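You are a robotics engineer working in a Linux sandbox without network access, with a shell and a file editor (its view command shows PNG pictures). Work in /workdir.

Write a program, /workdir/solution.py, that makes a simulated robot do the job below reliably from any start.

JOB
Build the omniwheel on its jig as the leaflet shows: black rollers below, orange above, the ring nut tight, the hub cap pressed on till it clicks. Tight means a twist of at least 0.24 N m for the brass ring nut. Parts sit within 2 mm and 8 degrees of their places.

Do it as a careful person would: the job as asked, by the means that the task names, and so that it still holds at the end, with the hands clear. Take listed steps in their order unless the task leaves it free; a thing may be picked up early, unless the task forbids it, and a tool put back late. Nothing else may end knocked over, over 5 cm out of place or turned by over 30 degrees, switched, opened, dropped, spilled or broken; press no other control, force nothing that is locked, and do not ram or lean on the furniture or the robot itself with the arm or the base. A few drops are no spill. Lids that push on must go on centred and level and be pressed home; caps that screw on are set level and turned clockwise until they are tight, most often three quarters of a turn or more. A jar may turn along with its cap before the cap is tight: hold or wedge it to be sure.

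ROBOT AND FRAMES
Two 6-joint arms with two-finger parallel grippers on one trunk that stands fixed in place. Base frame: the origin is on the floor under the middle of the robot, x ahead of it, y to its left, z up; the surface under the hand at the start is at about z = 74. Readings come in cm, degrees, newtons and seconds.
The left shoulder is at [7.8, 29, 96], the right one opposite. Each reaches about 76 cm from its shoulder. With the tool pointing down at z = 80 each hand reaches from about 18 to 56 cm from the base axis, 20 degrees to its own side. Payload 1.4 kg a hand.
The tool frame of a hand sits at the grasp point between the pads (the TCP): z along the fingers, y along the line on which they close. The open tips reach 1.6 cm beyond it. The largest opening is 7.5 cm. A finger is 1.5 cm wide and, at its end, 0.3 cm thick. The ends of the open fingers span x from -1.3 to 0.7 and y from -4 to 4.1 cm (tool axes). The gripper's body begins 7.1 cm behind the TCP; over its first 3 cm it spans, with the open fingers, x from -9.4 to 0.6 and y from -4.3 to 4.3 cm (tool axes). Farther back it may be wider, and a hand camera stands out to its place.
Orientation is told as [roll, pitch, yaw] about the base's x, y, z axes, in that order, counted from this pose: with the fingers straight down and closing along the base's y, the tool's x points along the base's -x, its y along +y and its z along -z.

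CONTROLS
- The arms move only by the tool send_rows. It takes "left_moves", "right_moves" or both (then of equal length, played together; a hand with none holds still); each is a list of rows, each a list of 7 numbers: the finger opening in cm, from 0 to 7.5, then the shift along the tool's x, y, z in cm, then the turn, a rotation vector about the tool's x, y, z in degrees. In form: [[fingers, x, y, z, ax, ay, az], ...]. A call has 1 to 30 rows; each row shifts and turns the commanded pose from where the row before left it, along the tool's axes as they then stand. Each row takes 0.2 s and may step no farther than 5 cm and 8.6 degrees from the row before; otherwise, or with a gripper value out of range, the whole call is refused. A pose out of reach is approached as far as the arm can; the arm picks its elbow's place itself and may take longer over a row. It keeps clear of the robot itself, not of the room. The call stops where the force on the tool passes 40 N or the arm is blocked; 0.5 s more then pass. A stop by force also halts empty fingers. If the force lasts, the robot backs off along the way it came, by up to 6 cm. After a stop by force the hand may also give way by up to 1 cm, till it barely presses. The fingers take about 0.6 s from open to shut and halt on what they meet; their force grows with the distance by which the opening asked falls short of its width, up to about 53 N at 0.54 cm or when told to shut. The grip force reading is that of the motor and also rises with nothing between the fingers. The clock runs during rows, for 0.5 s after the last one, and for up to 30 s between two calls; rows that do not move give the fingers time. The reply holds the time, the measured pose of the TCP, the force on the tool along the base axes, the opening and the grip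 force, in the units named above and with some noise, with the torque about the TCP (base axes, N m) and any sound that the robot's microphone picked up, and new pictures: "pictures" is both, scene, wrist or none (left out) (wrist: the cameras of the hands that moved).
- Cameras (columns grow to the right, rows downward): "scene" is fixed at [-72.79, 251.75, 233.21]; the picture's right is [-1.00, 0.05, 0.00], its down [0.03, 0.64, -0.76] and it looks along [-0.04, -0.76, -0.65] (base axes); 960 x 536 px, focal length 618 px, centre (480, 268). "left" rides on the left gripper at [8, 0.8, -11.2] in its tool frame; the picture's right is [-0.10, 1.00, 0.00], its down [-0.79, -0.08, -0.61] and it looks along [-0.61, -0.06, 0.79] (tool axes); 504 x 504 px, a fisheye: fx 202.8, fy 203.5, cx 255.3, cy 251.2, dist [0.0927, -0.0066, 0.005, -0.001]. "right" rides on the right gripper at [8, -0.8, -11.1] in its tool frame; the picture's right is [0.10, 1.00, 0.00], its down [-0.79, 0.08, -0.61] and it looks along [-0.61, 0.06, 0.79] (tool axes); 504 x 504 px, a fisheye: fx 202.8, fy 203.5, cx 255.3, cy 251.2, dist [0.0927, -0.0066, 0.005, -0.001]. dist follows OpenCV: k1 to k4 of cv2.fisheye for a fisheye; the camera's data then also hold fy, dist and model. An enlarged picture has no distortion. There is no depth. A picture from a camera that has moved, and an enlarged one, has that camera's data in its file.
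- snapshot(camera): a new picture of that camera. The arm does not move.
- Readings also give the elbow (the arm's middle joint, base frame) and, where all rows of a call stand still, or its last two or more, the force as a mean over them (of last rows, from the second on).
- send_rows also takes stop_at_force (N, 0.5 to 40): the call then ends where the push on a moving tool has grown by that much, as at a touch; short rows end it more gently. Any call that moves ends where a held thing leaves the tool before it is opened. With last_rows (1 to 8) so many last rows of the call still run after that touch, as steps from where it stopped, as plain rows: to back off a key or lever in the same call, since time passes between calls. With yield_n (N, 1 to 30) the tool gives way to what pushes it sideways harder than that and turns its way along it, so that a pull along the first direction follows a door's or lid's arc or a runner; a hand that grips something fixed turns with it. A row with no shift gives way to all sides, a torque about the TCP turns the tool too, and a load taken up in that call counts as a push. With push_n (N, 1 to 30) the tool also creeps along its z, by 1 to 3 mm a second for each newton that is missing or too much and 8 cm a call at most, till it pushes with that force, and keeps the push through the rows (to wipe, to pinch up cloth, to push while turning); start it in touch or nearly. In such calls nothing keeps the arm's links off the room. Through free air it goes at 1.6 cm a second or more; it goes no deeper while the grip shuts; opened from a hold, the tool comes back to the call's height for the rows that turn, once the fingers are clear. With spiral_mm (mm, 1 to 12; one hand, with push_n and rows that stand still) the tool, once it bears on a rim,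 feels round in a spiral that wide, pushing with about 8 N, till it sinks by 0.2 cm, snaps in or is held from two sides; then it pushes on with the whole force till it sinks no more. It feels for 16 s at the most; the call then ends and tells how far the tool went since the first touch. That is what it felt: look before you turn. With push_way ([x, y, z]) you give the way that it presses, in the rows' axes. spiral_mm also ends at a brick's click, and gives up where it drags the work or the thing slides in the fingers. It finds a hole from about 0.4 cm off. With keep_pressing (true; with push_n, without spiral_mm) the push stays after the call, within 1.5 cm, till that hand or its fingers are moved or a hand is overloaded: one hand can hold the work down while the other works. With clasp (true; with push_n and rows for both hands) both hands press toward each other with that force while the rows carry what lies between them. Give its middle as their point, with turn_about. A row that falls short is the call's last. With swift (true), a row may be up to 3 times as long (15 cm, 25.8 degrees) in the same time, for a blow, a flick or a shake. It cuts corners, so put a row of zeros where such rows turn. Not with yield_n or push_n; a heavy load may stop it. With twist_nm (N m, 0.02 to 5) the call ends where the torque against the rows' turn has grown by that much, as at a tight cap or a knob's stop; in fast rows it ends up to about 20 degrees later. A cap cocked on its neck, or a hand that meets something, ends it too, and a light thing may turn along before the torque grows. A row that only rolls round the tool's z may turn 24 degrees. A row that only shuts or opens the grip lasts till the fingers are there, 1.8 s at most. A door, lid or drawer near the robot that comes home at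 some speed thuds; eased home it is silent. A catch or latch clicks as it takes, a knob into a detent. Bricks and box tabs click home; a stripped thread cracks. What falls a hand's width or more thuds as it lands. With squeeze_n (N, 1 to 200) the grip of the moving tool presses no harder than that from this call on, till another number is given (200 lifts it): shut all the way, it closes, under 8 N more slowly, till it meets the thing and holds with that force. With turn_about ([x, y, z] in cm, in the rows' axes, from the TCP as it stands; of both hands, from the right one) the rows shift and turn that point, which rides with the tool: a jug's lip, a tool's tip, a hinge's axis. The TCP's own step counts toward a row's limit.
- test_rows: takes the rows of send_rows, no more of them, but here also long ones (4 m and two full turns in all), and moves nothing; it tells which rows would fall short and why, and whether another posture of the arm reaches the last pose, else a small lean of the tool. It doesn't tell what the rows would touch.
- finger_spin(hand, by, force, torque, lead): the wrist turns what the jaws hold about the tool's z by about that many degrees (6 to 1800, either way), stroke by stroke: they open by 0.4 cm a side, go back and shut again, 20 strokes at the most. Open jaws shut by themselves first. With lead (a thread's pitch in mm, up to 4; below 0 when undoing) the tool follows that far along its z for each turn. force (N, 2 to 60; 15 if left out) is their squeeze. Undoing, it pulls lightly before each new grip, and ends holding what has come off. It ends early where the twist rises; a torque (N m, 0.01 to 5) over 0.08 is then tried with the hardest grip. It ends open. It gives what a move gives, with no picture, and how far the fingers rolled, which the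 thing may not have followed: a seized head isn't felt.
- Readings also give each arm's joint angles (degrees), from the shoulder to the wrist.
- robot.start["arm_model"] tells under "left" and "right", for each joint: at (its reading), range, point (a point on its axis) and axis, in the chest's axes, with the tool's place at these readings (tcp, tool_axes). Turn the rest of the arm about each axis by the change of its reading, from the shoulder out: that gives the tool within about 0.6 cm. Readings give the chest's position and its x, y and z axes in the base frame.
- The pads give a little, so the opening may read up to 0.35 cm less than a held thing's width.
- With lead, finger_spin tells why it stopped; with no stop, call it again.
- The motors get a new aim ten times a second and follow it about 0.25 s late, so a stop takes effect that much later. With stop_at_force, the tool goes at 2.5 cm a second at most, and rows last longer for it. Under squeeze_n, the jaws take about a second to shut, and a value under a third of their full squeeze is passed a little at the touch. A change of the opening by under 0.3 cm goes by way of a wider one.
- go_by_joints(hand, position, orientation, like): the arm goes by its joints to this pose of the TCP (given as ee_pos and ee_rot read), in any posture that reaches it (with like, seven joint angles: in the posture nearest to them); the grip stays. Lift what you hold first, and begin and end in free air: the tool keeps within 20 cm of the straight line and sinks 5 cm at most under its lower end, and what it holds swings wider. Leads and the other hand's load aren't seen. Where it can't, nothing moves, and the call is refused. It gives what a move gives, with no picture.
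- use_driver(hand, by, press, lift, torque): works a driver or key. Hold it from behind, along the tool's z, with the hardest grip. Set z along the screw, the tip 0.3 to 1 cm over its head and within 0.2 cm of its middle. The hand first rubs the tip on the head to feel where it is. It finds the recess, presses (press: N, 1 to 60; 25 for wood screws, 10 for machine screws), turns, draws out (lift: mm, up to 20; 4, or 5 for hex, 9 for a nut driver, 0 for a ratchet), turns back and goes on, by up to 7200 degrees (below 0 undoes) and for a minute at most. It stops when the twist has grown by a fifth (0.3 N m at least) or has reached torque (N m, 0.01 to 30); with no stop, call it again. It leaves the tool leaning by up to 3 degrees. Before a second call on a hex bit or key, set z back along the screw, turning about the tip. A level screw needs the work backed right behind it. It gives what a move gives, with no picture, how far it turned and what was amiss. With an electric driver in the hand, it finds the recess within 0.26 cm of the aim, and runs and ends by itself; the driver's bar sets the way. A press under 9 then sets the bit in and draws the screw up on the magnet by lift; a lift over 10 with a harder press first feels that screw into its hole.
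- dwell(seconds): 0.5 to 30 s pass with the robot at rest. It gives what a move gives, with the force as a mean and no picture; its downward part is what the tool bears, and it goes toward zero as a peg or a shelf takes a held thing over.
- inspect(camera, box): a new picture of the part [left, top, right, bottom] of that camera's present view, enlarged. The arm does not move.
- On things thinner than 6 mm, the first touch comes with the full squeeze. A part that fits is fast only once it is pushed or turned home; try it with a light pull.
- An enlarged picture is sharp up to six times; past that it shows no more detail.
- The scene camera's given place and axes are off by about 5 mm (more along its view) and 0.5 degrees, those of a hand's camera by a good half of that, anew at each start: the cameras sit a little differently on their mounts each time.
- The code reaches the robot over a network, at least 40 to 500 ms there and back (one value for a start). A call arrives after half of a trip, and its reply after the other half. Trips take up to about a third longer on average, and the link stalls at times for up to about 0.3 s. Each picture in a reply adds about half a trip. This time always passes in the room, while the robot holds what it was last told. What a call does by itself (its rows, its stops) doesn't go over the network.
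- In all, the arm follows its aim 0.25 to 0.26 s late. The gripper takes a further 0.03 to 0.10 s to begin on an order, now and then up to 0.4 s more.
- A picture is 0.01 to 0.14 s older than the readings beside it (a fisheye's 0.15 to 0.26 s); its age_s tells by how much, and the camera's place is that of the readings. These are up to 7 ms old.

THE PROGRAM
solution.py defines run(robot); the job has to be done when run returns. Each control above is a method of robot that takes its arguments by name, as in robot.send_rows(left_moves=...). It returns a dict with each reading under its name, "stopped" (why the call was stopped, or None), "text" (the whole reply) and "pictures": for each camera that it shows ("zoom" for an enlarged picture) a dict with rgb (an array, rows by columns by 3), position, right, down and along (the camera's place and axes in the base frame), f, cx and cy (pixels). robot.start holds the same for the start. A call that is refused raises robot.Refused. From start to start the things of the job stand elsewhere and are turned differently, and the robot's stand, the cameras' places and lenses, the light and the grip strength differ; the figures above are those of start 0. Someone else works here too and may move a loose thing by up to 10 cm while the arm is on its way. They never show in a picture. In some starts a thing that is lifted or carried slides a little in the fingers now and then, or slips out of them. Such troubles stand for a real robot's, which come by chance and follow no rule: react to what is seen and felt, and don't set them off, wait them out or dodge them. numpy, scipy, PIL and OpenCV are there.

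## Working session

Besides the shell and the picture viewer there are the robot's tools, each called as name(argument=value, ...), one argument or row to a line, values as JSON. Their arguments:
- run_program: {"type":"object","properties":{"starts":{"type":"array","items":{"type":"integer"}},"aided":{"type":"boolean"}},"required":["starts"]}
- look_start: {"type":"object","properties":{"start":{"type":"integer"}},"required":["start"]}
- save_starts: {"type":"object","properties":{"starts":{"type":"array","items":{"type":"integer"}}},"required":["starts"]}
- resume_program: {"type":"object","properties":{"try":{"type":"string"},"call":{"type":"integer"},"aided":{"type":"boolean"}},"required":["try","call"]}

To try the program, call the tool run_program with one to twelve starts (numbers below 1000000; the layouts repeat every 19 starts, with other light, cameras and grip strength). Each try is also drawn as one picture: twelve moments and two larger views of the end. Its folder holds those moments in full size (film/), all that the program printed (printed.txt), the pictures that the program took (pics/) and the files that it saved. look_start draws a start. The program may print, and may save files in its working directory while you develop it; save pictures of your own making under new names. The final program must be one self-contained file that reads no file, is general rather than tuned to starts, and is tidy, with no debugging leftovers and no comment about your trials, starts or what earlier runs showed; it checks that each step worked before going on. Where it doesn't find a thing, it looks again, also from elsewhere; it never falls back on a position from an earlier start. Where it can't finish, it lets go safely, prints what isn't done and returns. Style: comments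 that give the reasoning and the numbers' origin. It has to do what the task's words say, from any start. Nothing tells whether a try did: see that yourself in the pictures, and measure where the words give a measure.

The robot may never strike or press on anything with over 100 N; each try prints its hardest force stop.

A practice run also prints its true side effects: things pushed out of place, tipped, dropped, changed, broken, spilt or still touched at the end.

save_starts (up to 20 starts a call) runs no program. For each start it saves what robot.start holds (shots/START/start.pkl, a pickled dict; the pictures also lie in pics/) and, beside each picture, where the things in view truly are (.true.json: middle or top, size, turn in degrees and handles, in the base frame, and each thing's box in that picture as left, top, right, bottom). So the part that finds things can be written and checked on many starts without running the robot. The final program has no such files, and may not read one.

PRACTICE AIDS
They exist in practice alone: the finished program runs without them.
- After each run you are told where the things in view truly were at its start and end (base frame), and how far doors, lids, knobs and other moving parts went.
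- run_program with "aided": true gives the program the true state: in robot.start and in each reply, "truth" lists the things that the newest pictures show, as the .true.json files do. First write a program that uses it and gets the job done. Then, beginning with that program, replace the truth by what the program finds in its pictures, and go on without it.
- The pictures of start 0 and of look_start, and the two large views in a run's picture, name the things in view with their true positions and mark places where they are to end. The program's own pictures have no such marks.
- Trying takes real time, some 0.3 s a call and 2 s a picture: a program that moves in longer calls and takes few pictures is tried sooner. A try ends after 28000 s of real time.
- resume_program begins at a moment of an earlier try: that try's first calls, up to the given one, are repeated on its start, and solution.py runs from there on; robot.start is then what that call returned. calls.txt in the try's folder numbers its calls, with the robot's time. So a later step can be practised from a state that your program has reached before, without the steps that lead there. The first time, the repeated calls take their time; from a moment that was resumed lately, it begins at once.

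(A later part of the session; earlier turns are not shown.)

View /workdir/m.jpg

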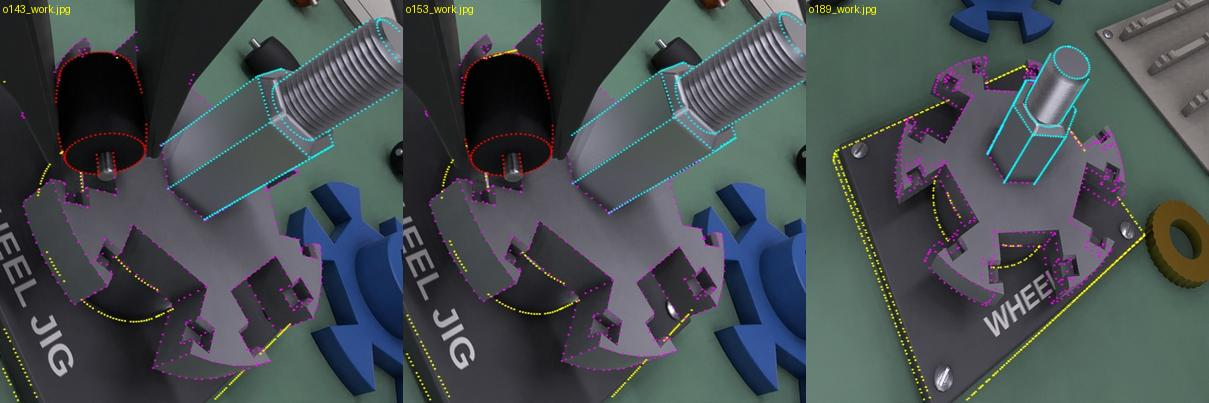

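```bash
cd /workdir && wc src/*.py && cat src/i_job.py
```

```text
    90    254   2054 src/a_geometry.py
   194    953   8155 src/b_shapes.py
    42    321   2477 src/c_parts.py
    31    275   1967 src/c_zhand.py
   115   1049   7445 src/c_zkinds.py
   204   1296  10504 src/d_vision.py
   106    648   5085 src/e_colours.py
   322   2189  17751 src/f_arm.py
   366   2100  17995 src/g_cell.py
   154   1100   8516 src/h_plan.py
   131    792   6808 src/i_job.py
   360   2349  19435 src/j_build.py
  2115  13326 108192 total


# ---------------------------------------------------------------- taking parts and setting them down

SQUEEZE = 20
SLOWLY = 0.3        # cm a row: at this speed, meeting the table or the work is a light touch
IN_HAND = np.array([0.3, 0.04, 0.3, 3, 6, 2])       # how far a held part may be off its planned pose, in tool axes
ON_THE_WORK = np.array([0.3, 0.3, 0.3, 5, 5, 5])
READY_SPOT = np.array([36, 0, TABLE_Z])             # both hands can stand upright here and turn every way


class Handler(Cell):

    def lose(self, thing, near):
        self.things.remove(thing)
        self.search_near([thing.kind], near)

    def confirm(self, thing):
        """Looks whether the thing is still in its place, and searches round about if it isn't."""
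        arm = self.nearer_arm(thing.middle)
        there = self.refine(arm, self.look(arm, thing.middle, thing.kind.shape.radius + 2, 24, screens=self.bodies(thing)), thing)
        if not there:
            self.lose(thing, thing.middle)
        return there

    def pick_up(self, thing, pick):
        """False if the last look finds the thing moved, or if the fingers don't close on it as planned."""
        arm, planned = pick.arm, thing.pose
        arm.opening = pick.opening
        self.travel(arm, raised(pick.tool, HOVER), descent=1)
        thing.tried_grips.append(pick.grip)
        if not self.refine(arm, arm.zoom((thing.middle, thing.kind.shape.radius + 1.5)), thing):
            return False
        thing.pose = most_like(thing.pose @ thing.kind.turns, planned)
        moved = difference(planned, thing.pose)
        if norm(moved[:3]) > 1.1 or norm(moved[3:]) > 10:
            return False
        tool = thing.pose @ inv(planned) @ pick.tool
        arm.settle(raised(tool, 1.7), 0.15)
        if arm.settle(tool, 0.1, SLOWLY) > 0.3:
            return False
        arm.set_fingers(0, squeeze_n=SQUEEZE)
        if not -0.4 < arm.gap - pick.grip.width < 0.25:
            arm.set_fingers(pick.opening)
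            return False
        self.held, self.in_hand, self.grip = thing, inv(pick.grip.tool), pick.grip
        arm.burden = thing.kind.weight
        if norm(thing.lean) > 6:
            # It may be wedged. Set level, it comes away without taking anything along.
            for height in (0.3, 1.3):
                arm.glide(nudged(thing.pose, [0, 0, height, *-thing.lean]) @ inv(thing.pose) @ tool, SLOWLY, swing=3)
        return True

    def let_go(self, arm):
        arm.set_fingers(self.grip.width + (LET_GO if self.held.kind.shape is ROLLER else 1.4))
        self.held.pose, self.held.covariance = arm.pose @ self.in_hand, np.diag(ON_THE_WORK ** 2)
        self.held, arm.burden = None, 0.0
        # Leaning fingers that rose straight up would hook the part, so they first draw back along their length.
        arm.glide(arm.pose @ shift(z=-1.3))

    def free_spots(self, thing):
        """A few places with room all round, near the spot that suits both hands best; the more upright, the better."""
        looks = thing.kind.looks[:thing.kind.looks.index(thing.look) + 1]
        ways = [(rz(yaw) @ look.poses[0], 45 * rank + 10 * (abs(yaw) > 45))
                for rank, look in enumerate(looks[-2:]) for yaw in (-100, -40, 0, 40, 100)]
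        size = norm(apply(looks[-1].poses[0], thing.kind.shape.edges[:, :3])[:, :2]).max()
        room = GRID_STEP * cv2.distanceTransform(np.uint8(self.roof(thing) < 0.1), cv2.DIST_L2, 5) + 1.5 - size
        costs = 0.25 * norm(GRID - READY_SPOT) + 1.5 * np.maximum(4 - room, 0)
        costs[(room < 1.2) | (GRID[..., 0] < 27 + size) | (norm(GRID - self.jig.pose[:3, 3]) < 10 + size)] = 99
        seats, seat_costs = [], []
        for _ in range(6):
            spot = GRID.reshape(-1, 3)[costs.argmin()]
            seats += [shift(*spot) @ pose for pose, _ in ways]
            seat_costs += [costs.min() + cost for _, cost in ways]
            costs[norm(GRID - spot) < 8] = 99
        return Target(seats, seat_costs, HOVER, (0.0, 1.0))

    def set_down(self, arm, place):
        thing = self.held
        self.travel(arm, raised(place.tool, place.drop + 1.2), descent=1)
        arm.glide(raised(place.tool, place.drop - 0.1), SLOWLY)
        self.check_held(arm)
        self.let_go(arm)
        thing.pose, thing.laid_ready, thing.tried_grips = place.pose, True, []

    def put_away(self, arm):
        """Lays the held part on a free spot: level, or as it hangs if it has turned too far in the fingers for that."""
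        spots = self.free_spots(self.held)
        _, place = best_place(self, arm, self.held, Grip(inv(self.in_hand), self.grip.width), spots, ANY_COST)
        if place is None:
            spot = spots.seats[0][:3, 3]
            tool = shift(*spot) @ tool_turn(heading_to(arm, spot), 20)
            place = Place(tool, self.lift_needed(arm, tool) - HEADROOM + 0.3, 0, spots.seats[0])
        self.set_down(arm, place)

    def draw_near(self, thing):
        """Presses lightly on a part that is beyond the grip's reach and draws it toward the shoulder."""
        reach = reach_over(self, thing)
        if reach is None:
            return False
        (arm, tool, beyond), planned = reach, thing.middle
        arm.opening = 0
        self.travel(arm, raised(tool, 1.2), descent=1)
        self.refine(arm, arm.zoom((thing.middle, thing.kind.shape.radius + 1.5)), thing)
        if norm(thing.middle - planned) > 1:
            return True
        tool, inward = shift(*(thing.middle - planned)) @ tool, unit((arm.base - planned) * [1, 1, 0])
        stroke = 4 * inward
        if thing.kind.shape is ROLLER:
            # Across its axis it rolls, at half the finger's speed; the stroke ends before the tip is over its crest.
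            axis = thing.pose[:3, 0]
            stroke = 1.8 * beyond * inward + (4 - 1.8 * beyond) * (axis @ inward) * axis
        arm.settle(raised(tool, 0.4), 0.15)
        arm.glide(tool, press=2)
        arm.glide(shift(*stroke) @ tool, stride=0.4, press=2)
        arm.glide(raised(arm.pose, 1.5))
        thing.pose, thing.covariance = shift(*stroke / 2) @ thing.pose, np.diag(ON_THE_TABLE ** 2)
        return True

    def move_aside(self, thing, depth=0):
        """Lays the thing on a free spot, or takes a step toward that. False if nothing can be done."""
        spots = self.free_spots(thing)
        plan = make_plan(self, thing, spots, ANY_COST)
        if plan:
            if self.pick_up(thing, plan[0]):
                self.set_down(self.working, plan[1])
            return True
        blocker = in_the_way(self, thing, spots) if depth < 2 else None
        if blocker and (not self.confirm(blocker) or self.move_aside(blocker, depth + 1)):
            return True
        return norm((thing.middle - self.nearer_arm(thing.middle).base)[:2]) > 45 and self.draw_near(thing)
```

```bash
cd /workdir && cat src/j_build.py
```

```text
# ---------------------------------------------------------------- building the wheel

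WORK_SUPPORT = 0.33     # the wheel has many edges between parts of like colour, and more in the hand's shadow
WORK_AT_REST = np.array([0.3, 0.3, 0.2, 1, 1, 3])
PLAY_IN_JIG = np.array([0.15, 0.15, 0.1, 1.5, 1.5, 3])
PLAY_IN_SEAT = np.array([0.06, 0.06, 0.03, 0.5, 0.5, 1.5])
# The torque reading holds up to about 0.15 N m of the joints' friction, so this much leaves the 0.24 N m a wide margin.
TIGHT = 0.5


def in_axes_of(pose, spread):
    axes = np.kron(np.eye(2), pose[:3, :3])
    return axes * spread ** 2 @ axes.T


def turned_about(point, angle, pose):
    return shift(*point) @ rz(angle) @ shift(*-point) @ pose


class Assembler(Handler):
    """Fitted parts are kept at their nominal poses. Each picture of the wheel tells how far the arm finds it off them."""

    def seats_of(self, kind):
        return self.every(kind.holder)[0].pose @ kind.seats

    def free_seats(self, kind):
        taken = [thing.seat for thing in self.every(kind)]
        costs = [np.inf if number in taken else 0 for number in range(kind.count)]
        return Target(self.seats_of(kind), costs, kind.entry + 1, kind.drops)

    # ---- seeing the work

    def sight_work(self, view, doubtful=None):
        """Moves the view to where it fits the jig and the wheel, and gives the motion from their nominal
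        pose to the one at which the arm finds them. None if the picture doesn't show them, or the wheel is tipped."""
        pivot, offset = raised(self.jig.pose, 4), np.eye(4)
        wheel = [part for part in self.wheel() if part is not doubtful]
        stages = [([self.jig, *wheel], WORK_AT_REST, [(0, 0.25), (0, 0.6)])]
        if wheel:
            stages.append((wheel, PLAY_IN_JIG, [(yaw, 0.3) for yaw in (-3.5, 0, 3.5)]))
        for parts, spread, starts in stages:
            group = Group([(part.kind.shape, inv(pivot) @ part.pose) for part in parts])
            others = self.bodies(*parts) + ([(self.held.kind.shape, inv(offset) @ self.held.pose)] if self.held else [])
            fit = best_of(fit_pose(view, group, pivot @ rz(yaw), spread, others, reach) for yaw, reach in starts)
            view.move(pivot @ inv(fit.pose))
            offset = offset @ fit.pose @ inv(pivot)
        return offset if fit.support > WORK_SUPPORT and tilt_of(offset) < 2.2 else None

    def sight_held(self, view, tool):
        """Finds how the part lies between the fingers, since it may have slid."""
        shape, spread = self.held.kind.shape, in_axes_of(tool, IN_HAND)
        starts = product((self.in_hand, inv(self.grip.tool)), (0.08, 0.2, 0.5))
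        fit = best_of(fit_pose(view, shape, tool @ start, spread, self.bodies(), reach) for start, reach in starts)
        if fit.support > GOOD_SUPPORT:
            self.in_hand = inv(tool) @ fit.pose
        return fit.support > GOOD_SUPPORT

    def line_up(self, arm, seat, seen_before=True):
        """From a picture of the held part and the work: the tool's pose that has the part in this seat,
        and how far over that the fingers must let go. None if the picture doesn't show them."""
        held, kind = self.held, self.held.kind
        self.check_held(arm)
        held.pose = arm.pose @ self.in_hand
        view = arm.zoom((held.middle, min(kind.shape.radius, 5) + 0.6), (self.every(kind.holder)[0].middle, 5.3))
        offset = self.sight_work(view)
        if offset is None:
            return None
        # Close to a far seat, the hub hides the part; then the last sight of it has to do.
        if not self.sight_held(view, inv(offset) @ arm.pose) and not seen_before:
            return None
        tool = most_like(self.seats_of(kind)[seat] @ kind.turns @ inv(self.in_hand), arm.pose)
        _, drop = place_cost(self, held, Grip(inv(self.in_hand), self.grip.width), tool, (kind.drops[0], kind.mouth), np.inf)
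        return offset @ tool, min(kind.mouth, kind.drops[1] + 0.25) if drop is None else drop

    def sits(self, arm, views, part):
        """Whether the pictures show the part in its seat, and no better anywhere near it."""
        kind, others = part.kind, self.bodies(part)
        snug = fit_pose(views, kind.shape, part.pose, PLAY_IN_SEAT, others, 0.15)
        starts = [part.pose @ shift(0, aside, up) for aside, up in ((0, 0.2), (-0.3, 0.45), (0.3, 0.45))]
        loose = best_of(fit_pose(views, kind.shape, start, ON_THE_WORK, others, 0.25) for start in starts)
        off = difference(most_like(part.pose @ kind.turns, loose.pose), loose.pose)
        astray = (norm(off[:3]) > 0.2 or norm(off[3:]) > 7) and loose.support > snug.support + 0.06
        return snug.support > 0.35 and not astray and (kind.count == 1 or coloured(arm, views, kind, part.pose, others) > 0.5)

    def inspect(self, arm, kind):
        """Looks from two sides, and in doubt from three more, whether the fitted parts of this kind sit.
        Those that don't are loose parts again, wherever they lie."""
        doubtful = [part for part in self.wheel() if part.kind is kind]
        middle = np.r_[self.jig.middle[:2], doubtful[0].middle[2]]
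        for leans in ((-20, 20), (32, 5, -32)):
            views = [self.look(arm, middle, 7, 25, lean) for lean in leans]
            offsets = {view: self.sight_work(view, doubtful[0] if kind.count == 1 else None) for view in views}
            clear = [view for view in views if offsets[view] is not None]
            doubtful = [part for part in doubtful if not (clear and self.sits(arm, clear, part))]
            if not doubtful:
                # The hub can turn by some degrees in its socket.
                for part in self.wheel():
                    part.pose = turned_about(self.jig.middle, yaw_of(offsets[clear[0]]), part.pose)
                return
            if len(leans) == 2:
                self.right_wheel(arm)
        for part in doubtful:
            part.seat, others = None, self.bodies(part)
            starts = [part.pose @ shift(0, aside, up) for aside in (-0.4, 0.4) for up in np.arange(0.4, kind.mouth + 0.3, 0.5)]
            fit = best_of(fit_pose(views, kind.shape, start, ON_SOMETHING, others, 0.4) for start in starts)
            part.pose, part.covariance = fit.pose, fit.covariance
            if fit.support < GOOD_SUPPORT:
                self.lose(part, middle)

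    def right_wheel(self, arm):
        """If the hub has climbed onto the rim of its socket, which tips it by 9 degrees, takes the wheel by its top and sets it back."""
        hub, wheel = self.every(WHEEL_HUB)[0], self.wheel()
        group, others = Group([(part.kind.shape, inv(hub.pose) @ part.pose) for part in wheel]), self.bodies(*wheel)
        starts = np.array([hub.pose] + [nudged(hub.pose, [0, 0, 0.3, *tilt, 0]) for tilt in polar(9, range(0, 360, 30))])
        view = self.look(arm, hub.middle, 7, 25)
        fit = best_fit(view, group, np.concatenate([starts @ rz(yaw) for yaw in (0, -8, 8, -16, 16)]), ON_THE_WORK, 1.0, others)
        if fit.support < WORK_SUPPORT or tilt_of(fit.pose) < 3:
            return
        headings = heading_to(arm, hub.middle) - yaw_of(fit.pose) + np.array([-30, 0, 30])
        grips = np.array([grip.tool for grip in pitched_grips((0, 0, STUD_TOP), headings, 1.3, 1.54)])
        seat = most_like(self.seats_of(WHEEL_HUB)[0] @ WHEEL_HUB.turns, fit.pose)
        costs = posture_costs(arm, fit.pose @ grips, HOVER) + posture_costs(arm, seat @ grips, 1)
        grip = grips[np.argmin(costs + [palm_cost(self, fit.pose @ grip, [(group, fit.pose)]) for grip in grips])]
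        arm.opening = 4.6       # wide enough for the nut, if that is on already
        self.travel(arm, raised(fit.pose @ grip, 2), descent=1)
        fit = fit_pose(arm.zoom((hub.middle, 7)), group, fit.pose, fit.covariance + np.diag(TRAINED_ARM ** 2), others, 0.3)
        arm.settle(fit.pose @ grip, 0.12)
        arm.set_fingers(0, squeeze_n=SQUEEZE)
        arm.burden = sum(part.kind.weight for part in wheel)
        arm.settle(raised(seat @ grip, SOCKET_DEPTH + 0.2), 0.1, SLOWLY)
        arm.glide(seat @ grip, SLOWLY)
        arm.burden = 0.0
        arm.glide(seat @ grip, SLOWLY)
        arm.set_fingers(4.6)
        for part, (_, on_hub) in zip(wheel, group.bodies):
            part.pose = seat @ on_hub

    # ---- fitting a part

    def lower(self, arm, goal, drop):
        """Down by stages. The arm is soft, so a part that is caught only holds it back, with about 3 N for each cm.
        A part on the wheel's axis is then turned to and fro, which lets it find its way."""
        kind = self.held.kind
        for height in [*np.arange(kind.mouth - 0.8, drop + 0.4, -1.3), drop]:
            stage = raised(goal, height)
            arm.glide(stage, SLOWLY)
            if arm.pose[2, 3] > stage[2, 3] + 0.35 and kind.count == 1:
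                axis = (stage @ self.in_hand)[:3, 3]
                arm.follow(*[[arm.joints_for(turned_about(axis, angle, stage))] for angle in (2, 4, 1, -2, -4, -1, 3, -3, 0)])
            self.check_held(arm)
            if arm.pose[2, 3] > stage[2, 3] + 0.35:
                return False
        return True

    def height_in_seat(self, arm, seat):
        """How far a picture shows the held part over its seat; infinite unless it is right in line with it."""
        sight = self.line_up(arm, seat)
        if sight is None:
            return np.inf
        seated = sight[0] @ self.in_hand
        off = difference(seated, arm.pose @ self.in_hand)
        leeway = [0.3, 0.19] if self.held.kind.shape is ROLLER else 0.16
        return off[2] if norm(off[:2] @ rz(yaw_of(seated))[:2, :2] / leeway) < 1 and norm(off[3:]) < 5 else np.inf

    def press_cap(self, arm):
        """Presses harder step by step till the cap clicks, which takes about 11 N."""
        joints, clicked = arm.joints, False
        for force in (4, 8, 12, 15, 18):
            reply = arm.follow([joints], press=force, stride=1, squeeze_n=2 * SQUEEZE)
            clicked = any(sound in str(reply.get("heard")) for sound in ("snap", "click"))
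            if clicked or reply["stopped"]:
                break
        arm.follow([joints], press=1.5, stride=1)
        return clicked or self.height_in_seat(arm, 0) < 0.12

    def insert(self, arm, place):
        """Steers the held part over its seat by sight and lowers it; where it catches, lifts it and tries again."""
        kind = self.held.kind
        for height in (1, 4):
            self.travel(arm, raised(place.tool, kind.entry + height), descent=1)
            sight = self.line_up(arm, place.seat, seen_before=False)
            if sight:
                break
        else:
            return False
        if kind.entry > kind.mouth:
            arm.settle(raised(sight[0], kind.entry + 0.4), 0.15)
        # Seen end on, a roller's place along its axis may be off by as much as its pocket allows, so later tries vary that.
        for along in (0, 0, -0.1, 0.1, -0.17, 0.17):
            arm.settle(raised(sight[0], kind.mouth + 0.3), 0.12)
            goal, drop = sight = self.line_up(arm, place.seat) or sight
            goal = goal @ shift(*along * (kind.shape is ROLLER) * self.in_hand[:3, 0])
            # A part that has turned far in the fingers asks for a pose that the arm can't take.
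            if arm.settle(raised(goal, kind.mouth + 0.3)) > 0.5:
                break
            if self.lower(arm, goal, drop) and self.height_in_seat(arm, place.seat) < drop + 0.3:
                if kind is not HUB_CAP or self.press_cap(arm):
                    return True
        return False

    # ---- the nut

    def sight_nut(self, arm, nut):
        """The nut's place as the arm finds it, and its height over its seat. None if it isn't on the stud."""
        view = arm.zoom((nut.middle - [0, 0, 1.5], 5.5))
        offset = self.sight_work(view)
        starts = [raised(nut.pose, -sunk) for sunk in (-0.15, 0.15)]
        fit = best_of(fit_pose(view, NUT, start, [0.1, 0.1, 0.3, 3, 3, 1], self.bodies(nut), 0.3) for start in starts)
        if offset is None or fit.support < 0.35:
            return None, None
        nut.pose = fit.pose
        return (offset @ fit.pose)[:3, 3], fit.pose[2, 3] - self.seats_of(RING_NUT)[0, 2, 3]

    def tighten(self, arm, stroke):
        """Turns on in small steps; once the nut stands, the soft arm winds up by about 0.13 N m a degree. True when tight."""
        angle = 3
        while angle < len(stroke) and not arm.follow([stroke[angle]], press=3)["stopped"]:
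            if arm.torque[2] >= TIGHT:
                return True
            angle += int(np.clip((TIGHT - arm.torque[2]) / 0.13 + 1, 1, 4))
        return False

    def screw_down(self, nut):
        """Runs the nut down stroke by stroke with a light grip, then tightens it with a hard one. True when it is tight."""
        arm, grip, first, last = widest_stroke(self, nut)
        seat = self.seats_of(RING_NUT)[0]
        nut.pose = raised(seat, np.clip(nut.pose[2, 3] - seat[2, 3], 0, THREAD))
        arm.opening = grip.width + 1.3
        self.travel(arm, raised(shift(*nut.pose[:3, 3]) @ rz(first) @ grip.tool, 1.5), descent=1)
        stalled, turned, turned_low = False, 0, 0
        for _ in range(12 + int(9 * 360 / (first - last))):
            place, height = self.sight_nut(arm, nut)
            if place is None or (turned > 900 and height > THREAD - 0.1):
                return False
            # A stroke's postures, degree by degree.
            stroke = [arm.joints_for(shift(*place) @ rz(yaw) @ grip.tool) for yaw in np.arange(first, last, -1)]
            home = height < 0.2 and (stalled or turned_low > 700)
            arm.settle(shift(*place) @ rz(first) @ grip.tool, 0.12)
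            arm.set_fingers(0, squeeze_n=40 if home else 12)
            gripped = abs(arm.gap - grip.width) < 0.45
            tight = gripped and home and self.tighten(arm, stroke)
            if gripped and not home:
                # A stop takes a quarter of a second to act, so the last turn is made slowly.
                stopped = arm.follow(stroke[::4], swing=8.2 if height > 0.2 else 4, press=1.5, twist_nm=0.2)["stopped"]
                stalled = bool(stopped)     # by the twist, or because the fingers have slid off a nut that stands
                turned += (first - last) * (not stopped)
                turned_low += (first - last) * (not stopped and height < 0.2)
            arm.follow([arm.joints])
            arm.set_fingers(grip.width + 1.3)
            if tight:
                return True
            arm.follow(stroke[np.argmin(norm(stroke - arm.joints))::-4])
        raise Unfinished("the ring nut won't run home")

    # ---- the order of work

    def next_part(self, kind):
        """The loose thing to deal with now: first what would be buried under the wheel or lies on it, then the handiest part."""
        def in_the_works(thing):
            low = thing.middle[2] < TABLE_Z + 3.5
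            return norm((thing.middle - self.jig.middle)[:2]) < 7.5 and (kind in (WHEEL_HUB, GREY_DISC) or not low)

        things = [thing for thing in self.loose() if thing.kind is kind or (in_the_works(thing) and thing.setbacks < 2)]
        return min(things, key=lambda thing: (thing.setbacks + len(thing.tried_grips) // (6 if in_the_works(thing) else 2),
                                              not in_the_works(thing), thing.kind is kind, not thing.laid_ready,
                                              norm(thing.middle - self.working.base)))

    def finish_off(self, thing, seat):
        """What is left to do once a part lies in its seat."""
        if thing.kind is not RING_NUT or self.screw_down(thing):
            thing.seat, thing.pose = seat, self.seats_of(thing.kind)[seat]
            self.inspect(self.working, thing.kind)
        else:
            self.right_wheel(self.working)

    def work_on(self, kind):
        """One step toward having all parts of this kind in their seats."""
        thing = self.next_part(kind)
        if not self.confirm(thing):
            return
        plan = None
        if thing.kind is kind:
            target = self.free_seats(kind)
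            gaps = norm(target.seats[:, :3, 3] - thing.pose[:3, 3]) + target.costs
            # A nut that has taken the thread must not be lifted: the wheel would come along.
            threaded = kind is RING_NUT and gaps.min() < THREAD - 0.2
            if threaded or (gaps.min() < kind.drops[0] + 0.35 and not thing.doubted):
                thing.doubted = True
                return self.finish_off(thing, gaps.argmin())
            plan = make_plan(self, thing, target, EASY_COST * (1 + thing.laid_ready))
        if plan is None:
            thing.setbacks += not self.move_aside(thing)
            if thing.setbacks > 3:
                raise Unfinished("neither hand can get at the " + thing.kind.name)
        elif self.pick_up(thing, plan[0]):
            if self.insert(self.working, plan[1]):
                self.let_go(self.working)
                self.finish_off(thing, plan[1].seat)
            else:
                self.put_away(self.working)
                thing.tried_grips = [plan[0].grip] * 2
                if self.wheel():
                    self.inspect(self.working, max((part.kind for part in self.wheel()), key=LEAFLET.index))

    def missing(self):
        """The kinds that aren't yet all in their seats, in the leaflet's order."""
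        return [kind for kind in LEAFLET if sum(part.kind is kind for part in self.wheel()) < kind.count]

    def build(self):
        steps, searches = dict.fromkeys(LEAFLET, 0), 0
        while self.missing():
            kind = self.missing()[0]
            steps[kind] += 1
            if steps[kind] > 20 + 5 * kind.count:
                raise Unfinished("the %s won't go in" % kind.name)
            if not any(thing.kind is kind for thing in self.loose()):
                searches += 1
                if searches > 3:
                    raise Unfinished("a %s is nowhere to be seen" % kind.name)
                self.survey()
                continue
            searches = 0
            try:
                self.work_on(kind)
            except Slipped:
                self.recover(kind)

    def recover(self, kind):
        """A part that slipped over a free seat is looked for there first; any other, round the place where it fell."""
        fallen = self.held
        self.let_go(self.working)
        target = self.free_seats(kind)
        gaps = norm(target.seats[:, :2, 3] - fallen.pose[:2, 3]) + target.costs
        if fallen.kind is kind and gaps.min() < 1:
            fallen.pose = raised(target.seats[gaps.argmin()], kind.drops[0])
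        else:
            self.lose(fallen, np.r_[fallen.middle[:2], TABLE_Z])

    def clear_off(self):
        """Lays down what is still held and takes both hands away."""
        try:
            if self.held:
                self.put_away(self.working)
        except Slipped:
            self.held = None
        self.park(self.working)


def do_job(assembler, robot):
    for stage in (assembler.build, assembler.clear_off):
        try:
            stage()
        except (Unfinished, robot.Refused) as trouble:
            print("Stopped:", trouble)
    if assembler.missing():
        print("Not fitted:", ", ".join(kind.name for kind in assembler.missing()))
    else:
        print("The omniwheel is built: all parts sit, the ring nut is tight and the hub cap is on.")
```

```bash
cd /workdir && cat src/h_plan.py
```

```text
# ---------------------------------------------------------------- choosing the arm, the grip and the place

HOVER = 2.6             # height from which the hand takes its last look before it grips
LET_GO = 0.6            # the fingers open by this much to let go in a narrow place
ANY_COST = 98
DROP_COST = 8           # for each cm that a part is left to fall


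# tool: its pose. drop: how far over that pose the fingers must let go. seat, pose: the number and pose of the chosen seat.
Pick = namedtuple("Pick", "arm grip tool opening")
Place = namedtuple("Place", "tool drop seat pose")
# Where a part may go: its poses there and their costs, the height from which it is lowered, and the range of drops.
Target = namedtuple("Target", "seats costs approach drops")


def posture_costs(arm, tools, approach):
    """Infinite out of reach. Postures near a joint's end, or with the wrist far round, are less exact."""
    joints = arm.joints_for(tools)
    room = np.minimum(arm.room(joints), arm.room(arm.joints_for(raised(tools, approach)))).min(-1)
    costs = (np.maximum(14 - room, 0) / 7) ** 2 + ((joints[..., 4] - 90) / 30) ** 2 + (joints[..., 5] / 75) ** 2
    return np.where(room > 0.5, costs, np.inf)


def crowding(gap, least, ample):
    return np.inf if gap < least else 4 * (max(ample - gap, 0) / (ample - least)) ** 2


def palm_cost(cell, tool, bodies, table=TABLE_Z):
    points = apply(tool, np.r_[PALM_SKIN, finger_skin(4)[::3]])
    overlap = (cell.clutter[grid_cells(points)] + TABLE_Z - points[:, 2]).max()
    palm = points[:len(PALM_SKIN)]
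    return crowding(min(clearance(palm, bodies).min(), palm[:, 2].min() - table + 0.2), 0.4, 1.4) + 12 * np.sqrt(max(overlap, 0))


def pick_cost(cell, thing, grip, tool):
    """What it costs to bring the open fingers down round the thing, and their opening for that."""
    others, table = cell.bodies(thing), thing.table_height
    cost = palm_cost(cell, tool, cell.bodies(), table)
    cost += crowding(clearance(apply(tool, finger_skin(grip.width)), others).min(), 0.04, 0.2)
    choices = [(np.inf, None)]
    for margin, penalty in ((1.5, 0), (1.0, 0.7), (0.6, 2)) if cost < np.inf else ():
        opening = min(grip.width + margin, WIDEST)
        points = apply(tool, finger_skin(opening)) + np.outer([0, 0.7, 1.5], [0, 0, 1])[:, None]
        penalty += crowding(clearance(points, [thing.body]).min(), 0.03, 0.3) + crowding(points[..., 2].min() - table, 0.05, 0.24)
        gap = clearance(points, others).min()       # the neighbours' places are known to about 2 mm
        choices.append((cost + penalty + crowding(gap, 0.04, 0.5) + 4 * crowding(gap, 0.04, 0.28), opening))
    return min(choices, key=lambda choice: choice[0])


def place_cost(cell, thing, grip, tool, drops, budget):
    """What it costs to let go at this tool pose, and how far above it the fingers have to stay to clear the work."""
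    others = cell.bodies(thing)
    points = apply(tool, np.r_[finger_skin(grip.width), finger_skin(grip.width + LET_GO)])
    drop = max(TABLE_Z + 0.15 - points[:, 2].min(), TABLE_Z + 0.35 - apply(tool, PALM_SKIN)[:, 2].min(), drops[0])
    while drop <= min(drops[1], drops[0] + budget / DROP_COST):
        gaps = clearance(points + [0, 0, drop], others)
        if gaps.min() > 0.08:
            return DROP_COST * (drop - drops[0]) + palm_cost(cell, raised(tool, drop), others), drop
        points, drop = points[gaps < 0.25], drop + 0.1 - gaps.min()
    return np.inf, None


def cheapest(rough_costs, further_cost, limit):
    """Goes through the candidates by their rough cost, and works out the rest only while they may still win."""
    best = (limit, None, None)
    for index in np.argsort(rough_costs):
        budget = best[0] - rough_costs[index]
        if budget <= 0:
            break
        cost, detail = further_cost(index, budget)
        if cost < budget:
            best = (rough_costs[index] + cost, index, detail)
    return best


def best_place(cell, arm, thing, grip, target, limit):
    tools = np.asarray(target.seats)[:, None] @ thing.kind.turns @ grip.tool
    rough = (posture_costs(arm, tools, target.approach) + np.reshape(target.costs, (-1, 1))).ravel()
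    tools = tools.reshape(-1, 4, 4)
    cost, index, drop = cheapest(rough, lambda index, budget: place_cost(cell, thing, grip, tools[index], target.drops, budget), limit)
    if index is None:
        return cost, None
    seat = index // len(thing.kind.turns)
    return cost, Place(tools[index], drop, seat, target.seats[seat])


def make_plan(cell, thing, target, limit):
    """The cheapest pick and place, under the limit, that bring the thing to the target in one grip; or None."""
    best = None
    for arm in sorted(cell.arms, key=lambda arm: norm(thing.middle - arm.base)):
        for grip in thing.kind.grips:
            tools = thing.pose @ thing.kind.turns @ grip.tool
            failures = sum((tried is grip) + (tried.width == grip.width) for tried in thing.tried_grips)
            rough = posture_costs(arm, tools, HOVER) + grip.cost + 1.5 * failures + (arm is not cell.working)
            picking, index, opening = cheapest(rough, lambda index, _: pick_cost(cell, thing, grip, tools[index]), limit)
            if index is not None:
                placing, place = best_place(cell, arm, thing, grip, target, limit - picking)
                if place:
                    best, limit = (Pick(arm, grip, tools[index], opening), place), picking + placing
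    return best


def in_the_way(cell, thing, target):
    """The loose part that keeps the hand from this thing, if there is one."""
    loose = [other for other in cell.loose() if other is not thing]
    bare = copy(cell)
    bare.things = [other for other in cell.things if other not in loose]
    plan = make_plan(bare, thing, target, ANY_COST)
    if plan and loose:
        points = apply(plan[0].tool, np.r_[PALM_SKIN, finger_skin(plan[0].opening)])
        nearest = min(loose, key=lambda other: clearance(points, [other.body]).min())
        if clearance(points, [nearest.body]).min() < 0.5:
            return nearest
    return None


def reach_over(cell, thing):
    """The arm and the tool's pose that lay the shut fingers on top of the thing, and how far beyond its middle they get.
    With the hand on its side the camera is clear of the table, so the fingers can lie almost flat."""
    tips = FINGER_SOLID.skin(np.arange(-2, TIP + 0.01, 0.2), 0.2)
    tips = np.r_[tips, tips * [1, -1, 1]]
    for beyond in (2.0, 1.5, 1.1, 0.8, 0.5, 0.2):
        choices = []
        for arm, pitch, spin in product(cell.arms, range(45, 76, 3), (-90, 90)):
            heading = heading_to(arm, thing.middle)
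            tool = shift(*thing.middle) @ rz(heading) @ shift(beyond) @ tool_turn(0, pitch, spin=spin) @ shift(z=-TIP)
            heights = np.arange(3, 0, -0.05)
            clear = clearance(apply(tool, tips) + np.outer(heights, [0, 0, 1])[:, None], [thing.body]).min(1) > 0
            tool = raised(tool, heights[np.argmin(clear)])
            cost = posture_costs(arm, tool[None], 1.5)[0] + palm_cost(cell, tool, cell.bodies(), thing.table_height)
            fingers = apply(tool, finger_skin(0))
            cost += crowding(min(clearance(fingers, cell.bodies(thing)).min(), fingers[:, 2].min() - thing.table_height + 0.2), 0.2, 0.8)
            choices.append((np.inf if clear.all() else cost, arm, tool))
        cost, arm, tool = min(choices, key=lambda choice: choice[0])
        if cost < 15:
            return arm, tool, beyond
    return None


def widest_stroke(cell, nut):
    """The arm, the grip and the first and last yaw of the longest clockwise stroke round the nut.
    The more upright the hand, the less the twist pulls the wheel sideways."""
    choices, angles = [], np.arange(0, 121, 8)
    for arm, grip in product(cell.arms, pitched_grips((0, 0, 0.9), [0], 0.62, 3.36, pitches=range(0, 50, 6))):
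        heading, ends = heading_to(arm, nut.middle), []
        for sense in (1, -1):
            tools = shift(*nut.pose[:3, 3]) @ np.array([rz(heading + sense * angle) for angle in angles]) @ grip.tool
            fine = arm.room(arm.joints_for(tools)).min(1) > 3
            fine &= [palm_cost(cell, raised(tool, -THREAD), cell.bodies(nut)) < 2 for tool in tools]
            ends.append(heading + sense * angles[np.cumprod(fine).sum() - 1] * fine[0])
        choices.append((ends[0] - ends[1] + tilt_of(grip.tool), arm, grip, *ends))
    return max(choices, key=lambda choice: choice[0] * (choice[3] > choice[4]))[1:]
```

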